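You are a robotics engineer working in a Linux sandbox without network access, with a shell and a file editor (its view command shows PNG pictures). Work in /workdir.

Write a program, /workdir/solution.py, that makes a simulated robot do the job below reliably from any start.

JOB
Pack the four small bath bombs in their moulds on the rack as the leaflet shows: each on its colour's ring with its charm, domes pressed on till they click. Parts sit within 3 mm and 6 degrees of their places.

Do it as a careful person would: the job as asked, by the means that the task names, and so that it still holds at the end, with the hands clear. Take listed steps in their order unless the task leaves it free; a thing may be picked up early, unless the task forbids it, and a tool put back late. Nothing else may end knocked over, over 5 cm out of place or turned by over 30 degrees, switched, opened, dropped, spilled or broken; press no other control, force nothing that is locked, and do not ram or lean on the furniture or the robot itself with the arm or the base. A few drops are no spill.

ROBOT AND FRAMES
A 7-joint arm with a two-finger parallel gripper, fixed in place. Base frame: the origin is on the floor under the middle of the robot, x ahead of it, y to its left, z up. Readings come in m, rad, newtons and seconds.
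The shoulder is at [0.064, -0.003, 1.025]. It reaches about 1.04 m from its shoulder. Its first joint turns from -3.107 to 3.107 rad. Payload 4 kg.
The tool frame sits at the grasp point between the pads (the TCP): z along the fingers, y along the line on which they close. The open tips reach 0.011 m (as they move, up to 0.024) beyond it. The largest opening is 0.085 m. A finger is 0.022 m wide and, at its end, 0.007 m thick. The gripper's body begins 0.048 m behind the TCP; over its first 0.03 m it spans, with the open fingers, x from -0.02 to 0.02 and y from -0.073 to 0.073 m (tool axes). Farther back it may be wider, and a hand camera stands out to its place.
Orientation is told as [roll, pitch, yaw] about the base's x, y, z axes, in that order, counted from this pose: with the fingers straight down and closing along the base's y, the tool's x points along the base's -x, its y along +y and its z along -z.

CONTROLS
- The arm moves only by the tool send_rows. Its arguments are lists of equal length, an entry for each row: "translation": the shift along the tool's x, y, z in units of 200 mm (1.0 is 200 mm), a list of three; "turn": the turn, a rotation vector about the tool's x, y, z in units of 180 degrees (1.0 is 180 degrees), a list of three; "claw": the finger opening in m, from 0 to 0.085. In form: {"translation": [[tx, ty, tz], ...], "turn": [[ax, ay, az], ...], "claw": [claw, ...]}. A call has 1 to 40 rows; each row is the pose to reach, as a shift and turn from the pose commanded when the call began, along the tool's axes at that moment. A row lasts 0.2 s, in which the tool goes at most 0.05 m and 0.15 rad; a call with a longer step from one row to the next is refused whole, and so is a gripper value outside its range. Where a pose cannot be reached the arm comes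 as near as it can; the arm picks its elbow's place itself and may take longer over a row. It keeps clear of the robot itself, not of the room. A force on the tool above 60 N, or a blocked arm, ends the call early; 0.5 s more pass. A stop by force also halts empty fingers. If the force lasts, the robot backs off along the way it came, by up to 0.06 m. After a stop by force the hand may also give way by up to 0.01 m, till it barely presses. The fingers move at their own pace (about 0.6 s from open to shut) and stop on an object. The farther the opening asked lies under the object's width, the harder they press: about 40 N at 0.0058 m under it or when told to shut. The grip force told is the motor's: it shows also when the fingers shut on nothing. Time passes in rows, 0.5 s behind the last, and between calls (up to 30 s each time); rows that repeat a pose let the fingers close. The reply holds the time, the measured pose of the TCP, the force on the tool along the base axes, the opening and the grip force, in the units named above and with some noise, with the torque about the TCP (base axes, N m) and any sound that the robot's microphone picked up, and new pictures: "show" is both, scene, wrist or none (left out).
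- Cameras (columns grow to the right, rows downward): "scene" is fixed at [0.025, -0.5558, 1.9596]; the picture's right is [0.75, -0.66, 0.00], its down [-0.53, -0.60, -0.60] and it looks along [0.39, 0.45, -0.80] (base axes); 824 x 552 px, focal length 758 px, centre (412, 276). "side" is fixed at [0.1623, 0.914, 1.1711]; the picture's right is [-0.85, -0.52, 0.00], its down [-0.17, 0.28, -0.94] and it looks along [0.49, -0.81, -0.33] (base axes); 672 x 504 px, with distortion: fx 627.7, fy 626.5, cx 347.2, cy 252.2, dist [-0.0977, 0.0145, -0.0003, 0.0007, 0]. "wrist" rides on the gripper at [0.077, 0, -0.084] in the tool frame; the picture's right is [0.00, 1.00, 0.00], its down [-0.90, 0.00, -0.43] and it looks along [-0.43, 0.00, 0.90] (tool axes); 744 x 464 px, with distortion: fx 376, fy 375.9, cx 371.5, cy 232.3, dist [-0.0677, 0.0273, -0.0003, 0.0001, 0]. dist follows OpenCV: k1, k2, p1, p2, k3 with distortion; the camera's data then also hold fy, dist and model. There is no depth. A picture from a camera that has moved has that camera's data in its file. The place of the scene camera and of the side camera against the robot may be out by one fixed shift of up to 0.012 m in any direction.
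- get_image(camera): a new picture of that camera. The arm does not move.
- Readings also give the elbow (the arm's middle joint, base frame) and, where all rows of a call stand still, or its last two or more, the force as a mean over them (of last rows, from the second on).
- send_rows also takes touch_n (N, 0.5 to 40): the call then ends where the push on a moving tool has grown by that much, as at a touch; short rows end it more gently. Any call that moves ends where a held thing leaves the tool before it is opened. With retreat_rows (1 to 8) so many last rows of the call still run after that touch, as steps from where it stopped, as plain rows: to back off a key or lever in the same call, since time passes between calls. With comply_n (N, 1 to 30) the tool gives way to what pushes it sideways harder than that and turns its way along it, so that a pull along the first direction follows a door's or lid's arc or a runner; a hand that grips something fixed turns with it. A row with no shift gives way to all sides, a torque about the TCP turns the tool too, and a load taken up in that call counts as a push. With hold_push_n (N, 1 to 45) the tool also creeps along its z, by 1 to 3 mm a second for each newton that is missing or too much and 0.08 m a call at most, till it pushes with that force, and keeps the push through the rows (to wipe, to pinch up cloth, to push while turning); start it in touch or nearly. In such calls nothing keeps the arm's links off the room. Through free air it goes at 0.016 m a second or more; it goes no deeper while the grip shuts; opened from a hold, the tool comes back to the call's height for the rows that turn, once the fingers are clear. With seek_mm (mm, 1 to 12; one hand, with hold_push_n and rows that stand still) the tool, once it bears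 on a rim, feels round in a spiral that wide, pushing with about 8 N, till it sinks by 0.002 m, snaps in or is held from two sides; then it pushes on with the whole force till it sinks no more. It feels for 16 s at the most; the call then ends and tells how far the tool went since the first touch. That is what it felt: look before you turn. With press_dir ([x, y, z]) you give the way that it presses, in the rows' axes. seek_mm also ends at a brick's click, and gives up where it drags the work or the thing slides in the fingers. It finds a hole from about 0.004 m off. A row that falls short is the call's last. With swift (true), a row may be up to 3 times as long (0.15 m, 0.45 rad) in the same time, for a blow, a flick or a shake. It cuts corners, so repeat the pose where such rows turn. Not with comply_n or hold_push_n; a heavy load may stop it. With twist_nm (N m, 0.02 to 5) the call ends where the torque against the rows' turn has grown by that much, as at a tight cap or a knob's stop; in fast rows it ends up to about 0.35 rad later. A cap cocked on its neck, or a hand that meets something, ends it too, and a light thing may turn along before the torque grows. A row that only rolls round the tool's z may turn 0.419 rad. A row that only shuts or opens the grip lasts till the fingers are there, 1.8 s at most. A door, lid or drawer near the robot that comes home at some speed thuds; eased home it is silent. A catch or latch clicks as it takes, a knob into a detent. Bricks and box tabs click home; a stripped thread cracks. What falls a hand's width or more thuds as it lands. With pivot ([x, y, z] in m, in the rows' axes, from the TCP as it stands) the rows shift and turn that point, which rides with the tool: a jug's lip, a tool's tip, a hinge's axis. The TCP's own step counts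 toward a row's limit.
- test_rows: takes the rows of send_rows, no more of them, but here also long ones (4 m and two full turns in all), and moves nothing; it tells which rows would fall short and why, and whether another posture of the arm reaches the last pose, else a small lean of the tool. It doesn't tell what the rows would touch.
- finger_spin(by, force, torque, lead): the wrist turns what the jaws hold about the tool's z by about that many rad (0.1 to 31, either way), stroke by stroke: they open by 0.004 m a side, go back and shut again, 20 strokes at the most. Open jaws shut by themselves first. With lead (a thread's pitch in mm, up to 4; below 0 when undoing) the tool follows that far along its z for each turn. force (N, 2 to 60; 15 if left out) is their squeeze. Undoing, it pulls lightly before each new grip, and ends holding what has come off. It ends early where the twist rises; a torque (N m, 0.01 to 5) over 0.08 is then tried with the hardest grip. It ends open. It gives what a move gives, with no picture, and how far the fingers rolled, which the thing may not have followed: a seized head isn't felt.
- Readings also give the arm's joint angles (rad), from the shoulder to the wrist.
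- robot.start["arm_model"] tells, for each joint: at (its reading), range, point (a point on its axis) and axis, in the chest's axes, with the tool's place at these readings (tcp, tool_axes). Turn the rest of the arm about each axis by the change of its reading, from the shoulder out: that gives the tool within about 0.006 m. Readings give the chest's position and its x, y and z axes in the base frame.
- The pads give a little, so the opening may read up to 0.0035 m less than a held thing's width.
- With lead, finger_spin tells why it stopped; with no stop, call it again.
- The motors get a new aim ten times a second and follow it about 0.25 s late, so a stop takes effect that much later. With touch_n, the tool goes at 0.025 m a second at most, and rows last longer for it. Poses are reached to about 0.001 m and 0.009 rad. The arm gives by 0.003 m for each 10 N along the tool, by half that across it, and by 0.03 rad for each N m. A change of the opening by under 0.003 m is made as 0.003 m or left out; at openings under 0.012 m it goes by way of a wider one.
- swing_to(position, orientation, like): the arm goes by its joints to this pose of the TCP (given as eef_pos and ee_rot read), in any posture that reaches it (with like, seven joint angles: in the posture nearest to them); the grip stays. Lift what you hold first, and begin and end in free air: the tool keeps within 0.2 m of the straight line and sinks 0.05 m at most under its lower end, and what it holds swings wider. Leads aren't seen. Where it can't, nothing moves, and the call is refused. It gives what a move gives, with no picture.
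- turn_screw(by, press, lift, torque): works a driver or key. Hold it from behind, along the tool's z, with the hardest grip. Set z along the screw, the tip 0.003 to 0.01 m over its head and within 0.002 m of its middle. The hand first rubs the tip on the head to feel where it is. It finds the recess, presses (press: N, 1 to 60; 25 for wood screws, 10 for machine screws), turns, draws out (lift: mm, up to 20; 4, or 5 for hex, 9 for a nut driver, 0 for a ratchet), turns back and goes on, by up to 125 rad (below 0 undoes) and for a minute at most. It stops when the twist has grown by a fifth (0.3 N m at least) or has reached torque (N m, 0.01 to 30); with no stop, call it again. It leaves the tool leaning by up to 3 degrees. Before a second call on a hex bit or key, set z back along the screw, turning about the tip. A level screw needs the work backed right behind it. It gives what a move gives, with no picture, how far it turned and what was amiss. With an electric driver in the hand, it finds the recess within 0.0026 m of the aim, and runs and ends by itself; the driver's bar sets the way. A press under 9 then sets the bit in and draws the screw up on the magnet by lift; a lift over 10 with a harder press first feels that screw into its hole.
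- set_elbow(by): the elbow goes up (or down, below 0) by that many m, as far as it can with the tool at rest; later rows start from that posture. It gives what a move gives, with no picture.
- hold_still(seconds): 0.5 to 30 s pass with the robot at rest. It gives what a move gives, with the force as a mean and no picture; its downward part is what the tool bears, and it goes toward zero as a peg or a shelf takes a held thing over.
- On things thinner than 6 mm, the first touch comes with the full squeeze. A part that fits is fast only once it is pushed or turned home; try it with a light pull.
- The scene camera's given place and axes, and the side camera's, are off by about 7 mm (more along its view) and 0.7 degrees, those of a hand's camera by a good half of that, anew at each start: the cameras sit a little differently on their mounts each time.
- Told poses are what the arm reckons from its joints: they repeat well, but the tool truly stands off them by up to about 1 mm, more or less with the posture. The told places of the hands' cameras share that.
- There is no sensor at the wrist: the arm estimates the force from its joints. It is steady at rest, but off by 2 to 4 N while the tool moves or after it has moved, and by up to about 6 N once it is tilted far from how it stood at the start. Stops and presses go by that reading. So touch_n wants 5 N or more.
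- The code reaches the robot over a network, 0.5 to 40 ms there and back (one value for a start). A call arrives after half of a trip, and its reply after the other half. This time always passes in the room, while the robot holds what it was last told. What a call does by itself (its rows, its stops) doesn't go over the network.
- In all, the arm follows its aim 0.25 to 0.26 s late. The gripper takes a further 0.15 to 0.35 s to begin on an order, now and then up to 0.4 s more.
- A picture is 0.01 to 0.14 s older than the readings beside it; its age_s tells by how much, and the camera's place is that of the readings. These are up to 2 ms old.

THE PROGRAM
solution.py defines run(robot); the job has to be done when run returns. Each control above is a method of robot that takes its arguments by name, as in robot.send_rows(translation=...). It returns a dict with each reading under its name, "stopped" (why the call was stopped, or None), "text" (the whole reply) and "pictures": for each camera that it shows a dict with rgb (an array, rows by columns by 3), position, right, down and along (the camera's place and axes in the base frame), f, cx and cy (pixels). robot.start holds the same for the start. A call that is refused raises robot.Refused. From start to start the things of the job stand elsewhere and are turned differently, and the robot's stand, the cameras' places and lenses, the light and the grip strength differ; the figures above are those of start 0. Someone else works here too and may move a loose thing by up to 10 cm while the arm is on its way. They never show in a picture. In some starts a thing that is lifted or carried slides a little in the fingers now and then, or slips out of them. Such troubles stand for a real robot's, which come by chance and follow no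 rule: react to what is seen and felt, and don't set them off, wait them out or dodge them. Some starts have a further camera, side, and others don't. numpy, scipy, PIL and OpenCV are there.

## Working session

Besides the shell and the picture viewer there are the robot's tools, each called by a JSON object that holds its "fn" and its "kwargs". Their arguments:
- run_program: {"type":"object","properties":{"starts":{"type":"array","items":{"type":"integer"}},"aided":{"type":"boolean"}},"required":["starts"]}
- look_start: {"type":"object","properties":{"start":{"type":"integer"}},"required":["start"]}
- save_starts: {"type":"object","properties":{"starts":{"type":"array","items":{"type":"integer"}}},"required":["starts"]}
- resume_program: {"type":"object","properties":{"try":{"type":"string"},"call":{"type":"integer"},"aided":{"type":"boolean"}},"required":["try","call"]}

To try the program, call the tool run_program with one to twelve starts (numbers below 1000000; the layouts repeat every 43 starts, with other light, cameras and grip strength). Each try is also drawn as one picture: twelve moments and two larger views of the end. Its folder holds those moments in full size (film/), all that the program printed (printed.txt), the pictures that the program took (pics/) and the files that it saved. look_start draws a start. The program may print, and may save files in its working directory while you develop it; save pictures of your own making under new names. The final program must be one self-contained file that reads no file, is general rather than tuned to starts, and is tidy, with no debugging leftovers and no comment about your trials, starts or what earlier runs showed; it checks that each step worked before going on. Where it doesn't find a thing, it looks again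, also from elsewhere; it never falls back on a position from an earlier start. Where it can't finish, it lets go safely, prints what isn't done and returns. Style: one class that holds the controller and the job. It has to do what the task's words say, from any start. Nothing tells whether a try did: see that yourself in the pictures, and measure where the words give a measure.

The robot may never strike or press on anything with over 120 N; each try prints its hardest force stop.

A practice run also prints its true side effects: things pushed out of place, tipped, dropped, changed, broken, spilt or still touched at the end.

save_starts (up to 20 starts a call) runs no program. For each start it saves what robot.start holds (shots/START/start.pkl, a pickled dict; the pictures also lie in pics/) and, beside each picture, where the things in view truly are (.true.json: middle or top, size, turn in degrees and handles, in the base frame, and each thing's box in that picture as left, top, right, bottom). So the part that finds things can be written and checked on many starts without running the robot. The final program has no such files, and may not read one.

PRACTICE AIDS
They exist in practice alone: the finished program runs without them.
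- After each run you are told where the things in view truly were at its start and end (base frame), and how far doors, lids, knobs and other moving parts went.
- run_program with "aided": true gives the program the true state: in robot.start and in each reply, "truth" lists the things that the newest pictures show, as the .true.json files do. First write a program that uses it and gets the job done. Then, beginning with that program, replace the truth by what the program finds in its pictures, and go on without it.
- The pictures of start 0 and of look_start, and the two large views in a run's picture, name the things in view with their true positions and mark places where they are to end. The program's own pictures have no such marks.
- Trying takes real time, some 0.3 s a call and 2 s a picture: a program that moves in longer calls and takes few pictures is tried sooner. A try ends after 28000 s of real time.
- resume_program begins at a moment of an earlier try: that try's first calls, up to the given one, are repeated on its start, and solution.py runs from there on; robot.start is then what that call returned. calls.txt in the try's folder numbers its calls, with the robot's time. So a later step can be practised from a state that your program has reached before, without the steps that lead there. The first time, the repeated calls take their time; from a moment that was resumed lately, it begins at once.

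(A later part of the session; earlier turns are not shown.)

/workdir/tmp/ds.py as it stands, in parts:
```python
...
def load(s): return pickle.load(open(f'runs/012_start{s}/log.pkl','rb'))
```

```bash
cd /workdir; cat src/4_plan.py; cat tmp/off.py tmp/ds.py tmp/mk.py
```

```text
    # ------------------------------------------------------------------ planning views and grasps

    def look(self, target, distance, others=(), extent=(0.035, 0.035), without=None):
        """Take a shot of a place: from above, or from another side than the other shots."""
        ways = np.vstack([UP] + [circle(np.sin(slant), np.cos(slant), 12) for slant in np.array([15, 30, 45]) * DEG])
        yaw, pitch, outward = combinations(np.arange(0, 360, 15), [25, 12, 0], [0, 12, 25]).T * DEG
        hinge = unit(np.cross(target - SHOULDER, UP))
        turns = rot(outward[:, None] * hinge) @ rot(yaw[:, None] * UP) @ rot(pitch[:, None] * [0, 1, 0]) @ FINGERS_DOWN
        way, turn = combinations(range(len(ways)), range(len(turns))).astype(int).T
        ways, turns = ways[way], turns[turn]
        eyes = target + distance * ways
        places = eyes - turns @ CAMERA_AT
        local = (target + circle(1.0, count=8) * [*extent, 0] - eyes[:, None]) @ turns @ CAMERA_AXES
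        x, y = np.moveaxis(local[..., :2] / np.maximum(local[..., 2:], 1e-3), -1, 0)
        outside = np.max([abs(x) - 0.85, -0.55 - y, y - 0.2, 0 * x], 0)
        shade = np.linalg.norm((places - 0.11 * turns[:, :, 2] - target)[:, :2], axis=1)
        slack = self.slack(places, turns)
        cost = (30 * outside.mean(1) + (x * x + y * y).mean(1) + 1.5 * np.exp(-(shade / 0.08) ** 2)
                + (np.arccos(ways[:, 2]) / (50 * DEG if others else 25 * DEG)) ** 2 + 2 * ramp(slack, 1, 0.4)
                + 0.3 * abs(self.posture(places, turns)[0][:, 6] - self.posture(self.tool.p, self.tool.R)[0][6])
                + 0.5 * tilt(turns @ FINGERS_DOWN) ** 2)
        for shot in others:
            cost += 5 * np.exp(-(np.linalg.norm(ways - unit(shot.eye.p - target), axis=1) / 0.55) ** 2)
        best = np.argsort(np.where(slack > 0.4, cost, cost + 100))[:500]
        obstacles = self.obstacles(without)
        sight = target + ways[best, None] * np.arange(0.035, 0.12, 0.015)[:, None]
        cost = (cost[best] + 100 * (slack[best] <= 0.4) + 3 * ramp(self.gap(sight, obstacles).min(1), 0.012, -0.005)
                + 200 * ramp(self.hand_gap(places[best], turns[best], self.claw, self.obstacles()), 0.015, -0.05)
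                + 50 * ramp(self.hand_gap(places[best], turns[best], self.claw, self.keep_outs), 0.0, -0.05))
        k = best[cost.argmin()]
        self.travel(pose(places[k], turns[k]), show="wrist")
        return self.snap()

    def snap(self):
        """A shot from where the hand is, with the picture that came with the last move if there is one."""
        if self.picture is None:
            self.picture = self.robot.get_image(camera="wrist")["pictures"]["wrist"]
        return self.develop(self.picture)

    def contacts(self, name, closing):
        """For each closing direction across a part: the outermost contacts (along, across), two on each side."""
        kind = self.kind(name)
        if kind != "charm":
            return np.tile(RADIUS[kind] * np.array([(1, 0), (1, 0), (-1, 0), (-1, 0)]), (len(closing), 1, 1))
        outline = self.charm_model(name).edges[0]
        along, across = closing @ outline.T, np.cross(UP, closing) @ outline.T
        found = []
        for side in (1, -1):
            extreme = side * (side * along).max(1)
            touching = np.where(abs(along - extreme[:, None]) < 0.25 * MM, across, np.nan)
            found += [np.c_[extreme, np.nanmin(touching, 1)], np.c_[extreme, np.nanmax(touching, 1)]]
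        return np.stack(found, 1)

    def grasps(self, part):
        """The ways to take a part where it lies: tool poses in the part's frame, with widths and costs."""
        charm = self.kind(part.name) == "charm"
        low, high = GRIP_BAND[self.kind(part.name)]
        spin, pitch = combinations(np.arange(0, 360, 5 if charm else 10), np.arange(-180, 180, 7.5)).T * DEG
        closing = np.c_[np.cos(spin), np.sin(spin), 0 * spin]
        across = np.cross(UP, closing)
        approach = -np.cos(pitch)[:, None] * UP + np.sin(pitch)[:, None] * across
        turns = np.stack([np.cross(closing, approach), closing, approach], -1)
        contacts = self.contacts(part.name, closing)
        width = contacts[:, 0, 0] - contacts[:, 2, 0]
        skew = np.maximum(contacts[:, 0, 1] - contacts[:, 3, 1], contacts[:, 2, 1] - contacts[:, 1, 1]).clip(0) / width
        points = contacts[..., :1] * closing[:, None] + contacts[..., 1:] * across[:, None] + UP * (low + high) / 2
        usable = ((approach @ part.R[2] < -np.cos(56 * DEG)) & (abs(closing @ part.R[2]) < 0.45) & (skew < 0.25)
                  & (self.slack(part.p, part.R @ turns) > 0.2))
        k, depth, shift, spare = combinations(np.flatnonzero(usable), np.array([1.3, 0.8, 0.5, 0.15, -0.15]) * (high - low) / 2,
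                                              np.array([-8, -4, 0, 4, 8] if charm else [-6, 0, 6]) * MM, [14 * MM, 7 * MM]).T
        k = k.astype(int)
        turns, width, points = turns[k], width[k], points[k]
        tips = points.mean(1) + turns[:, :, 2] * depth[:, None] + turns[:, :, 0] * shift[:, None]
        band = np.linspace(low - high, high - low, 16)[:, None] / 2 * UP
        on_pad = (points[:, :, None] + band - tips[:, None, None]) @ turns[:, None]
        cover = ((abs(on_pad[..., 0]) < 10 * MM) & (on_pad[..., 2] < 0)).mean(2).min(1) * (high - low)
        cost = ((skew[k] / 0.12) ** 2 + (np.maximum(8 * MM - cover, 0) / (2.5 * MM)) ** 2 + (shift / (8 * MM)) ** 2
                + (spare < 10 * MM) + 0.5 * (tilt(turns @ FINGERS_DOWN) / (45 * DEG)) ** 2)
        keep = cover > 2.9 * MM
        places = tips - turns[:, :, 2] * self.tip(width)[:, None]
        return Record(p=places[keep], R=turns[keep], width=width[keep], spare=spare[keep], cost=cost[keep])

    def pose_cost(self, places, turns):
        slack = self.slack(places, turns)
        slant = tilt(turns @ FINGERS_DOWN)
        return np.where((slack > 0.45) & (slant < 58 * DEG), (slant / (25 * DEG)) ** 2 + 2 * ramp(slack, 1, 0.45), np.inf)

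    def room_cost(self, places, turns, width, spare, without):
        """The cost of how near the hand comes to things, with the fingers on a part and open round it."""
        near = [thing for thing in self.obstacles(without) if self.gap(places[::20], [thing]).min() < 0.13]
        gap = np.minimum(self.hand_gap(places, turns, width, near), self.hand_gap(places, turns, width + spare, near))
        return (np.where(gap > 0.3 * MM, 4 * ramp(gap, 3 * MM, 0) ** 2 + 0.5 * ramp(gap, 8 * MM, 0), np.inf)
                + 20 * ramp(self.hand_gap(places, turns, width + spare, self.keep_outs), 0, -0.03))

    def surface_points(self, name):
        """Points that span a part, in its own frame."""
        kind = self.kind(name)
        if kind == "charm":
            return self.charm_model(name).corners
        return np.vstack([circle(radius * MM, z * MM, 12) for radius, z in OUTER_CIRCLES[kind]])

    def seat_targets(self, part, seat):
        """Poses on the seat; a charm may also go in turned wrongly, to be taken again from above."""
        period = 360 / SYMMETRY.get(part.name, 24)
        yaws = np.union1d(np.arange(0, 360, period), np.arange(0, 360, 15))
        lifts = [0, 3 * MM, 5 * MM] if part.name in SYMMETRY else [0]
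        return [Record(p=seat.p, R=seat.R @ rot(UP * yaw * DEG), lift=lift, seated=True,
                       cost=lift / (2 * MM) + (0 if yaw % period == 0 else 8 + 100 * self.on_seat(part, seat)))
                for yaw in yaws for lift in lifts]

    def rest_targets(self, part):
        """Poses on a free spot, more upright than the part is now or turned about, to take it anew from there."""
        spots = [np.append(part.p[:2], self.table + TRAY_FLOOR)]
        if self.tray:
            spots += list(placed(self.tray, combinations([0.017], np.arange(-0.1, 0.11, 0.025), [TRAY_FLOOR - TRAY_RIM])))
        rim = circle(RADIUS[self.kind(part.name)], 10 * MM, 12)
        room = np.minimum(self.gap(np.array(spots)[:, None] + rim, self.obstacles(part)).min(1), 5 * MM)
        room += 0.1 * np.minimum(self.gap(np.array(spots) + UP * 0.05, self.obstacles(part)), 0.04)
        spot = spots[np.argmax(room - 0.005 * np.linalg.norm(spots - part.p, axis=1))]
        lean, targets = lean_to(part.R[:, 2]), []
        for left in np.unique(np.clip(np.append(tilt(part.R) / DEG - np.array([0, 45, 75, 90, 105]), 0), 0, 180)) * DEG:
            R = rot(unit(lean) * (left - tilt(part.R))) @ part.R
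            p = spot - UP * (self.surface_points(part.name) @ R[2]).min()
            targets += [Record(p=p, R=rot(UP * yaw * DEG) @ R, lift=lift, seated=False,
                               cost=15 + left / (5 * DEG) + lift / (2 * MM))
                        for yaw in range(0, 360, 20) for lift in (0, 3 * MM, 6 * MM)]
        return targets

    def plan(self, part, seat):
        """The cheapest grasp and target for a part: on its seat if the hand can do that, else on a free spot."""
        grasps = self.grasps(part)
        places, turns = placed(part, grasps.p), part.R @ grasps.R
        cost = grasps.cost + self.pose_cost(places, turns)
        cost += 0.1 * abs(self.posture(places, turns)[0][:, 6] - self.posture(self.tool.p, self.tool.R)[0][6])
        order = np.argsort(cost)[:min(6000, np.isfinite(cost).sum())]
        for k in np.array_split(order, len(order) // 1000 + 1) if len(order) else []:
            cost[k] += self.room_cost(places[k], turns[k], grasps.width[k], grasps.spare[k], part)
        order = order[np.isfinite(cost[order])]
        if not len(order):
            return None
        best = None
        for targets in (self.seat_targets(part, seat), self.rest_targets(part)):
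            if best is None or best.cost > min(target.cost for target in targets):
                option = self.best_target(part, grasps, order, cost, targets)
                best = option if option and (best is None or option.cost < best.cost) else best
        return best

    def best_target(self, part, grasps, usable, cost, targets):
        """Pair grasps with targets; the pairs are checked for room from the cheapest on."""
        totals = np.array([cost[usable] + target.cost + self.pose_cost(
            placed(target, grasps.p[usable]) + UP * target.lift, target.R @ grasps.R[usable]) for target in targets])
        order = np.argsort(totals, axis=None)[:min(30000, np.isfinite(totals).sum())]
        target_p, target_R = np.array([t.p + UP * t.lift for t in targets]), np.array([t.R for t in targets])
        best = None
        for start in range(0, len(order), 600):
            t, g = np.unravel_index(order[start:start + 600], totals.shape)
            if best and totals[t[0], g[0]] > best.cost - 0.3:
                break
            k = usable[g]
            places = target_p[t] + (target_R[t] @ grasps.p[k, :, None])[..., 0]
            total = totals[t, g] + self.room_cost(places, target_R[t] @ grasps.R[k], grasps.width[k], RELEASE, part)
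            j = total.argmin()
            if total[j] < (best.cost if best else np.inf):
                best = Record(grasp=pose(grasps.p[k[j]], grasps.R[k[j]]), width=grasps.width[k[j]],
                              spare=grasps.spare[k[j]], target=targets[t[j]], cost=total[j])
        return best

# offline harness
from tmp.ds import *
from tmp.mk import source
import time
open('/workdir/tmp/built.py','w').write(source())
from tmp.built import *
from scipy.spatial.transform import Rotation
if not hasattr(BathBombPacker,'tip'):
    BathBombPacker.tip=staticmethod(lambda w: 0.011+np.sqrt(0.0575**2-(w/2-0.0055)**2)-0.044)
def blank():
    b=BathBombPacker.__new__(BathBombPacker); b.mount=np.zeros(6); b.white=np.array([190.,180,165]); b.table=.74; b.leaflet=None; b.tray=None; b.rack=None; b.parts={}; b.models={}; return b
def dev(b,r):
    c=r['pictures']['wrist']; R=Rotation.from_euler('xyz',r['ee_rot']).as_matrix()@FINGERS_DOWN
    b.tool=pose(c['position']-R@CAMERA_AT,R); b.width=r['width']; s=b.develop(c); s.truth=r.get('truth'); s.tag=r.get('tag'); s.tool=b.tool; return s
def ready(s):
    b=blank(); b.mount,b.white,b.rack=pickle.load(open('tmp/CAL.pkl','rb'))[s]; b.rack=pose(*b.rack); b.table=b.rack.p[2]-.018
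    return b,[dev(b,r) for r in load(s)]
def draw(im,shot,P,col=(0,255,0),k=1,o=(0,0)):
    for u,v in (BathBombPacker.project(shot,P)-o)*k: cv2.circle(im,(int(round(u)),int(round(v))),1,col,-1)
import sys; sys.path.insert(0,'tmp'); sys.path.insert(0,'.')
from v import *
ST=[5,13,18,41,42,17,29,39,14,11]
def load(s): return pickle.load(open(f'runs/012_start{s}/log.pkl','rb'))
import glob,sys
def source(): return ''.join(open(f).read() for f in sorted(glob.glob('/workdir/src/[0-9]_*.py')))
```

View /workdir/start0/pics/000_scene.png

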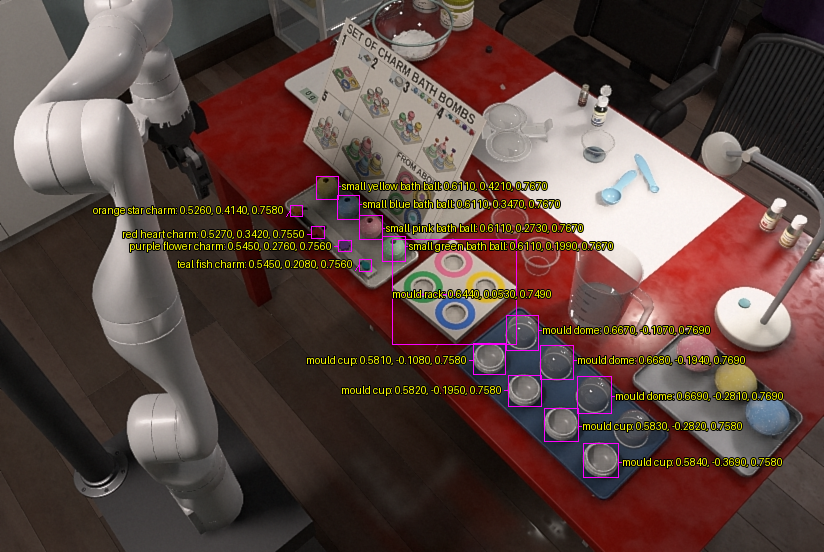

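```bash
cd /workdir; cat solution.py | head -150; cat tmp/summ.py; ls runs; ls runs/011_start1
```

```text
import numpy as np, cv2, pickle
from scipy.spatial.transform import Rotation as Rot
R0=np.diag([-1.,1,-1]); UP=np.array([0,0,1.])
def ori(yaw=0,lean=0):
    "lean>0: fingers point away from the camera side"
    return Rot.from_euler('xyz',[0,-lean,yaw],degrees=True).as_matrix()@R0
def rot(w): return cv2.Rodrigues(np.asarray(w,float))[0]
def rvec(R): return Rot.from_matrix(R).as_rotvec()
def tip(w): return 0.011+np.sqrt(0.0575**2-(w/2-0.0055)**2)-0.044
def wrap(a): return (a+np.pi)%(2*np.pi)-np.pi
SH=np.array([0.06,0,1.025]); L1,L2,L3=0.4207,0.3144,0.3095
def posture(p,R):
    w=p-L3*R[...,2]-SH; d=np.linalg.norm(w,axis=-1); r=np.hypot(w[...,0],w[...,1])
    q1=np.arctan2(w[...,1],w[...,0])
    q4=np.arccos(np.clip((d*d-L1*L1-L2*L2)/(2*L1*L2),-1,1))
    q2=np.arctan2(r,w[...,2])-np.arctan2(L2*np.sin(q4),L1+L2*np.cos(q4))
    F=Rot.from_euler('ZY',np.stack([q1,q2+q4],-1)).as_matrix()
    M=np.swapaxes(F,-1,-2)@R@np.diag([-1.,-1,1])
    q6=np.arccos(np.clip(M[...,2,2],-1,1)); q5=-np.arctan2(M[...,1,2],M[...,0,2]); q7=-np.arctan2(M[...,2,1],-M[...,2,0])
    return np.stack([q1,q2,0*q1,q4,q5,q6,q7],-1),d
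def split(R):
    z=-R[:,2]; ax=np.cross(UP,z); s=np.linalg.norm(ax); lean=ax/max(s,1e-9)*np.arctan2(s,z[2])
    Y=rot(lean).T@R@R0
    return lean,np.arctan2(Y[1,0],Y[0,0])
KEYS=['time','eef_pos','ee_rot','ft_force','mean force','moment','width','grasp_force','joint angles','elbow',"joints allow a turn about the tool's z of",'chest position','chest axes']
class Arm:
    def __init__(s,robot):
        s.robot=robot; s.bias=[]; s.take(robot.start); s.claw=min(0.085,s.r['width']); s.log=[]
    def take(s,r):
        s.r=r; s.p=np.array(r['eef_pos']); s.R=Rot.from_euler('xyz',r['ee_rot']).as_matrix()@R0; s.q=np.array(r['joint angles'])
        c=(r.get('pictures') or {}).get('wrist')
        if c is not None: s.bias.append(c['position']-s.p-s.R@[.0769,0,-.0846])
        if s.bias: s.p=s.p+np.mean(s.bias,0)
    def go(s,p=None,R=None,claw=None,step=0.04,hold=0,tag='',**kw):
        p=s.p if p is None else np.array(p,float); R=s.R if R is None else R
        if claw is not None: s.claw=claw
        l0,y0=split(s.R); l1,y1=split(R); q,d=posture(p,R); qs,_=posture(s.p,s.R)
        q7=s.q[6]+wrap(qs[6]-s.q[6])
        dy=wrap(y1-y0)
        if abs(dy)>0.1 or np.linalg.norm(p-s.p)>0.08:
            want=q[6]-q7+q[0]-qs[0]; dy=want+wrap(dy-want)
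        n=max(1,int(np.ceil(max(np.linalg.norm(p-s.p)/step,(abs(dy)+np.linalg.norm(l1-l0))/0.14))))
        f=[(i+1)/n for i in range(n)]+[1]*hold
        W=[(s.p+(p-s.p)*a,rot(l0+(l1-l0)*a)@rot(UP*(y0+dy*a))@R0) for a in f]
        while W:
            part,W=W[:40],W[40:]
            s.take(s.robot.send_rows(translation=[(s.R.T@(a-s.p)/0.2).tolist() for a,b in part],turn=[(rvec(s.R.T@b)/np.pi).tolist() for a,b in part],claw=[s.claw]*len(part),**({} if W else kw)))
        s.say(tag,p,R,q)
        if s.r.get('pictures'): s.log.append(s.r)
        return s.r
    def say(s,tag,p,R,q=None):
        extra=[l for l in s.r['text'].split('\n') if l.split(':')[0] not in KEYS]
        print(tag,np.round(p,4),'err',np.round((s.p-p)*1000,1),np.round(np.degrees(np.linalg.norm(rvec(s.R@R.T))),1),s.r['ft_force'],s.r['width'],s.r['grasp_force'],'t',s.r['time'],'dq',np.round(np.abs(s.q-q).max(),1) if q is not None else '',extra or '')
    def reset(s,p,R):
        q,d=posture(np.array(p),R)
        s.take(s.robot.swing_to(position=list(p),orientation=Rot.from_matrix(R@R0).as_euler('xyz').tolist(),like=q.tolist())); s.say('swing',np.array(p),R,q)
    def view(s,target,dist,R,**kw):
        c=np.array([0.077,0,-0.084]); a=np.array([-0.43,0,0.903])
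        return s.go(np.array(target)-R@(c+a*dist),R,hold=1,show='wrist',**kw)
    def save(s): pickle.dump(s.log,open('log.pkl','wb'))
    def tr(s,near,rad=0.04):
        for t in s.r.get('truth') or []:
            if np.hypot(t['centre'][0]-near[0],t['centre'][1]-near[1])<rad: print('   T',t['name'],t['centre'],t['yaw'],t['tilt'],t['foot_top_z'])
def run(robot):
    a=Arm(robot)
    def quiet(tag,p,R,q=None):
        a.r['tag']=tag
        if np.linalg.norm(a.p-p)>.004 or a.r['stopped']: print('  !',tag,np.round(a.p-p,3),a.r['stopped'])
    a.say=quiet
    T=robot.start['truth']
    a.go([a.p[0],a.p[1],1.1]); a.reset([0.56,0.0,1.1],ori(-20,-5))
    a.go(hold=1,show='both',tag='survey'); T=a.r['truth']
    def az(p): return np.degrees(np.arctan2(p[1],p[0]-.06))
    def look(t,d,y,l,tag):
        c=np.array([0.077,0,-0.084]); ax=np.array([-0.43,0,0.903]); t=np.array(t)
        for k in range(0,40,3):
            e=np.array([-t[1],t[0]-.06,0]); e/=np.linalg.norm(e)
            R=rot(-e*np.radians(k))@ori(az(t)+y,l); p=t-R@(c+ax*d)
            if posture(p,R)[1]<.715: break
        a.go(p,R,hold=1,show='wrist',tag=tag)
    rk=[t['centre'] for t in T if 'rack' in t['name']][0]
    look(rk,.26,-20,10,'cal'); look(np.add(rk,[-.03,0,0]),.24,-100,-10,'cal'); look(np.add(rk,[-.02,-.03,0]),.3,-185,-22,'cal'); look(np.add(rk,[0,.06,0]),.3,-20,-10,'cal')
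    c=np.mean([t['centre'] for t in T if 'cup' in t['name']],0)+[.04,0,0]
    a.go([.52,-.1,1.0],ori(-45))
    look(c+[0,.05,0],.33,-20,-10,'cups'); look(c-[0,.05,0],.3,-20,10,'cups')
    look([t['centre'] for t in T if 'cup' in t['name']][1],.17,-20,0,'cup')
    a.go(a.p+[0,0,.03])
    look([t['centre'] for t in T if 'dome' in t['name']][1],.19,-20,0,'dome')
    a.go([.5,0.1,1.0],ori(-10))
    b=np.mean([t['centre'] for t in T if 'ball' in t['name']],0)
    look(b+[-.03,0,0],.33,-25,-10,'tray'); T=a.r['truth']
    look(b+[-.03,0.05,0],.28,-30,10,'tray')
    look([t['centre'] for t in T if 'ball' in t['name']][1],.17,-25,0,'ball')
    for t in T:
        if 'charm' in t['name']:
            n=t['name'].split()[1]; p=np.array(t['centre'])
            look(p,.18,-25,-15,n); look(p,.185,-25,22,n); look(p,.185,-95,5,n)
    a.save()
import json,pickle,numpy as np
def truth(i):
    seen={}
    for c in ['scene','side','wrist']:
        try: d=json.load(open(f'shots/{i}/pics/000_{c}.true.json'))
        except: continue
        for t in d['things']:
            seen[(t['name'],tuple(t['centre']))]=t
    return [seen[k] for k in sorted(seen)]
if __name__=='__main__':
  for i in range(48):
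    T=truth(i); s=pickle.load(open(f'shots/{i}/start.pkl','rb'))
    o=f"{i} eef{np.round(s['eef_pos'],2).tolist()} "
    for t in T:
        n=t['name'].split()
        if 'rack' in n: o+=f"R{t['centre'][:2]}{t['yaw']:.0f} "
    for t in T:
        n=t['name'].split()
        if 'charm' in n: 
            odd = t['tilt']>0 or abs(t['centre'][2]-.756)>.0005
            o+= f"{n[1]}{t['centre']}y{t['yaw']:.0f}t{t['tilt']} " if odd else f"{n[1][:2]}:{t['yaw']:.0f} "
    b=[t for t in T if 'ball' in t['name']]
    o+='B'+str([(t['centre'][0],t['centre'][1],int(t['yaw']))+((t['tilt'],t['centre'][2]) if t['tilt'] or t['centre'][2]!=.767 else ()) for t in b[::3]])+str(set((int(t['yaw']),t['tilt'],t['centre'][2]) for t in b))
    for k in ['cup','dome']:
        b=[t for t in T if k in t['name']]
        o+=f' {k}{len(b)}'+str(set((int(t['yaw']),t['tilt'],t['centre'][2]) for t in b))
    print(o.replace(', ',','))
004_start5
005_start0
006_start3
007_start38
008_start38
009_start38
010_start38
011_start1
011_start14
011_start2
011_start22
011_start3
011_start4
011_start6
011_start9
012_start11
012_start13
012_start14
012_start17
012_start18
012_start29
012_start39
012_start41
012_start42
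012_start5
calls.txt
film
film.png
log.pkl
pics
printed.txt
solution.py
```

```bash
cd /workdir; python - <<'E'
import pickle
L=pickle.load(open('runs/011_start1/log.pkl','rb'))
r=L[5]
print({k:(v if k not in('pictures','truth','text') else '...') for k,v in r.items()})
print(r['text'])
print(r['pictures']['wrist'].keys())
print(r['truth'][0])
E
grep -h -i "heard\|stopped" runs/0*/printed.txt | sed 's/.*\[\(.*\)\]$/\1/' | sed 's/[0-9.]\+/N/g' | sort | uniq -c | sort -rn | head -20; sed -n 100,170p runs/011_start1/solution.py
```

```text
{'stopped': None, 'text': '...', 'time': 31.6, 'eef_pos': [0.5676, -0.1479, 0.8597], 'ee_rot': [0.002, 0.0, -0.806], 'ft_force': [0.0, -0.8, 0.5], 'moment': [0.13, -0.01, -0.12], 'width': 0.074, 'grasp_force': 0.0, 'joint angles': [-0.269, 0.696, 0.03, 1.48, -0.024, 0.967, 2.641], 'elbow': [0.3189, -0.077, 1.3482], "joints allow a turn about the tool's z of": [6.283, -1.222], 'chest position': [0.0001, 0.0, 1.0248], 'chest axes': [[1.0, -0.0001, 0.0], [0.0001, 1.0, 0.0], [0.0, 0.0, 1.0]], 'truth': '...', 'pictures': '...'}
time: 31.6
eef_pos: [0.5676, -0.1479, 0.8597]
ee_rot: [0.002, 0.0, -0.806]
ft_force: [0.0, -0.8, 0.5]
moment: [0.13, -0.01, -0.12]
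width: 0.074
grasp_force: 0.0
joint angles: [-0.269, 0.696, 0.03, 1.48, -0.024, 0.967, 2.641]
elbow: [0.3189, -0.077, 1.3482]
joints allow a turn about the tool's z of: [6.283, -1.222]
chest position: [0.0001, 0.0, 1.0248]
chest axes: [[1.0, -0.0001, 0.0], [0.0001, 1.0, 0.0], [0.0, 0.0, 1.0]]
dict_keys(['position', 'right', 'down', 'along', 'f', 'cx', 'cy', 'fy', 'dist', 'model', 'age_s', 'rgb'])
{'name': 'mould rack', 'centre': [0.655, 0.1, 0.749], 'size': [0.172, 0.172, 0.018], 'yaw': -90.0, 'tilt': 0, 'foot_top_z': [0.74, 0.758]}
      6 "stopped in row N: the force on the tool changed by as much as was asked; the commanded pose now lies on the row's line, as far along as the tool got"
      2 'stopped in row N: the held thing left the tool; the commanded pose is now the measured one'
      1 dict_keys(['stopped', 'text', 'time', 'eef_pos', 'ee_rot', 'ft_force', 'mean force', 'moment', 'width', 'grasp_force', 'joint angles', 'elbow', "joints allow a turn about the tool's z of", 'chest position', 'chest axes', 'truth', 'pictures'])
      1 'heard: thud'
      1 'heard: snap'
        if a.r['stopped'] or a.r['width']<w0-.003:
            print(name,'LOST',a.r['width'],a.r['grasp_force'],np.round(a.p,3),'from',p); a.go(hold=5,show='both'); print('   ',[(t['centre'],t['tilt']) for t in things(name)]); return
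        t=min(things(name),key=lambda t:np.linalg.norm(np.array(t['centre'])-a.p)); o2=a.R.T@(t['centre']-a.p)
        if np.linalg.norm(o2-off)>.0015 or t['tilt']>2: print(name,'SLID',np.round((o2-off)*1000,1),t['tilt'],w0,a.r['width'])
        if things('rack') and np.linalg.norm(np.array(things('rack')[0]['centre'])-k0)>.002:
            print('RACK MOVED',k0,things('rack')[0]['centre']); RG=rings(); k0=things('rack')[0]['centre']
        g=at(RG[col],zc)-pose(RG[col],l)@o2
        a.go(g+[0,0,.014],pose(RG[col],l),hold=1,tag='pre')
        a.go(g-[0,0,.004],touch_n=7,tag='touch')
        a.go(claw=w+.014,hold=2,tag='open'); a.go(at(a.p,.87),hold=1,show='wrist',tag='up')
        t=near(name,RG[col])
        if t is None or np.linalg.norm(t['centre']-at(RG[col],zc))>.003 or t['tilt']>3: print(name,'BAD',t and (np.round(t['centre']-at(RG[col],zc),3),t['tilt']))
    cols=sorted(RG,key=lambda n:-RG[n][0])
    for col,t in zip(cols,[t for t in S if 'cup' in t['name']]): job('cup',np.array(t['centre']),col,.057,-.004,.765)
    for col in cols: job(col,np.array([t for t in S if col in t['name']][0]['centre']),col,.046,-.0025,.782)
    for col,n in zip(cols,[dict(yellow='flower',pink='heart',blue='fish',green='star')[c] for c in cols]):
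        t=[t for t in S if n in t['name']]
        if t and t[0]['tilt']==0: job(n,np.array(t[0]['centre']),col,.025 if n!='fish' else .019,.001,.806)
    for col,t in zip(cols,[t for t in S if 'dome' in t['name']]): job('dome',np.array(t['centre']),col,.058,-.012,.799)
    a.save()
```

```bash
cd /workdir; df -h . | tail -1; du -sh runs; ls runs/011_start1/pics | head -8; head -20 runs/011_start1/calls.txt | cut -c1-200; grep -h "SLID\|LOST\|BAD" runs/011_*/printed.txt; grep -h -A1 "close" runs/008_start38/printed.txt | head -20; python - <<'E'
import pickle,numpy as np
from PIL import Image
L=pickle.load(open('runs/011_start1/log.pkl','rb'))
import glob
f=sorted(glob.glob('runs/011_start1/pics/*wrist*.png'))
print(f[:5],len(f),len(L))
for k in range(3):
    a=np.array(Image.open(f[k])); print(a.shape,[np.abs(a.astype(int)-L[j]['pictures']['wrist']['rgb']).max() for j in range(3)])
E
```

```text
/dev/vda        252G  3.1G   79G   4% /
1.4G	runs
000_scene.json
000_scene.png
000_side.json
000_side.png
000_wrist.json
000_wrist.png
003_scene.json
003_scene.png
1 15.1 s swing_to
2 16.0 s send_rows
3 17.7 s send_rows
4 19.1 s send_rows
5 21.0 s send_rows
6 22.1 s send_rows
7 24.0 s send_rows
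8 25.2 s send_rows
9 26.6 s send_rows
10 28.1 s send_rows
11 29.5 s send_rows
12 31.6 s send_rows
13 32.9 s send_rows
14 34.7 s send_rows
15 35.8 s send_rows
16 38.9 s send_rows
17 40.7 s send_rows
18 42.0 s send_rows
19 43.9 s send_rows
20 46.0 s send_rows
cup SLID [ 1.5 -2.3  0.3] 0 0.0572 0.0572
cup SLID [ 1.5 -1.4 -0.1] 1 0.0572 0.0572
pink LOST 0.0408 0.0 [0.611 0.323 0.87 ] from [0.611 0.323 0.767]
blue SLID [-1.5 -0.4 -0.1] 0 0.0456 0.0456
heart BAD (array([-0.   ,  0.001, -0.039]), 90)
star SLID [-0.9 -1.5 -0.6] 3 0.0256 0.0256
star BAD (array([ 0.007, -0.004, -0.038]), 43)
dome SLID [ 0.2 -1.7 -0.3] 0 0.0568 0.0568
cup BAD (array([-0.   ,  0.   ,  0.003]), 12)
green SLID [0.8 0.1 1.5] 3 0.0451 0.0448
star SLID [ 0.9  1.7 -0.4] 1 0.0253 0.0253
fish BAD (array([-0.001, -0.001, -0.04 ]), 61)
dome SLID [-0.3  1.8 -1.8] 0 0.0563 0.0563
dome SLID [-0.   2.6 -0.6] 1 0.0563 0.0563
dome SLID [ 0.3  1.5 -1.6] 0 0.057 0.0563
green SLID [ 0.7 -1.3  0.4] 1 0.0452 0.0452
blue LOST 0.04 0.0 [0.662 0.297 0.87 ] from [0.661 0.297 0.767]
fish BAD (array([ 0.   , -0.004, -0.039]), 82)
cup SLID [ 0.6  1.7 -0.3] 2 0.0568 0.0568
cup BAD (array([-0.   , -0.   ,  0.003]), 11)
pink SLID [ 0.6  1.5 -0.3] 1 0.0451 0.0451
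yellow SLID [-0.5  1.9  2.6] 4 0.0451 0.0448
heart SLID [-0.2  2.   0.1] 1 0.0241 0.0241
star SLID [ 0.1  1.8 -0.2] 2 0.0249 0.0249
cup SLID [ 0.5 -1.7 -1.1] 2 0.0572 0.0572
cup SLID [-1.  -1.4 -0.2] 2 0.056 0.056
yellow SLID [ 0.1 -1.6 -0.4] 1 0.0452 0.0452
pink SLID [ 0.1 -1.8  0.3] 0 0.0452 0.0452
green SLID [-0.9 -2.  -0.1] 1 0.0456 0.0456
flower SLID [-0.1 -1.7  0.1] 2 0.0256 0.0256
heart SLID [-0.9  1.2  0.3] 0 0.0241 0.0241
fish SLID [-0.5 -2.2 -0.1] 1 0.0268 0.0268
blue BAD (array([ 0.   ,  0.001, -0.008]), 0)
fish BAD (array([ 0.   ,  0.001, -0.008]), 0)
star SLID [0.6 0.3 2.6] 2 0.0246 0.0246
dome BAD (array([ 0.   ,  0.001, -0.014]), 0)
cup SLID [ 0.5 -1.  -1. ] 2 0.0559 0.0559
cup SLID [ 0.8 -1.5 -0.4] 1 0.0572 0.0572
yellow SLID [-0.1 -1.6 -0.1] 0 0.0456 0.0456
green SLID [-0.5 -1.6  0.3] 0 0.0448 0.0448
heart SLID [ 0.8 -1.4 -0.2] 1 0.0248 0.0248
fish SLID [-0.1 -1.8  0.3] 1 0.0273 0.0273
star SLID [ 0.  -1.7 -0.1] 2 0.0251 0.0251
dome SLID [ 0.7 -1.8 -0.2] 1 0.0564 0.0564
['runs/011_start1/pics/000_wrist.png', 'runs/011_start1/pics/003_wrist.png', 'runs/011_start1/pics/004_wrist.png', 'runs/011_start1/pics/005_wrist.png', 'runs/011_start1/pics/009_wrist.png'] 59 58
(464, 744, 3) [np.int64(219), np.int64(227), np.int64(225)]
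(464, 744, 3) [np.int64(0), np.int64(220), np.int64(219)]
(464, 744, 3) [np.int64(220), np.int64(0), np.int64(203)]
```

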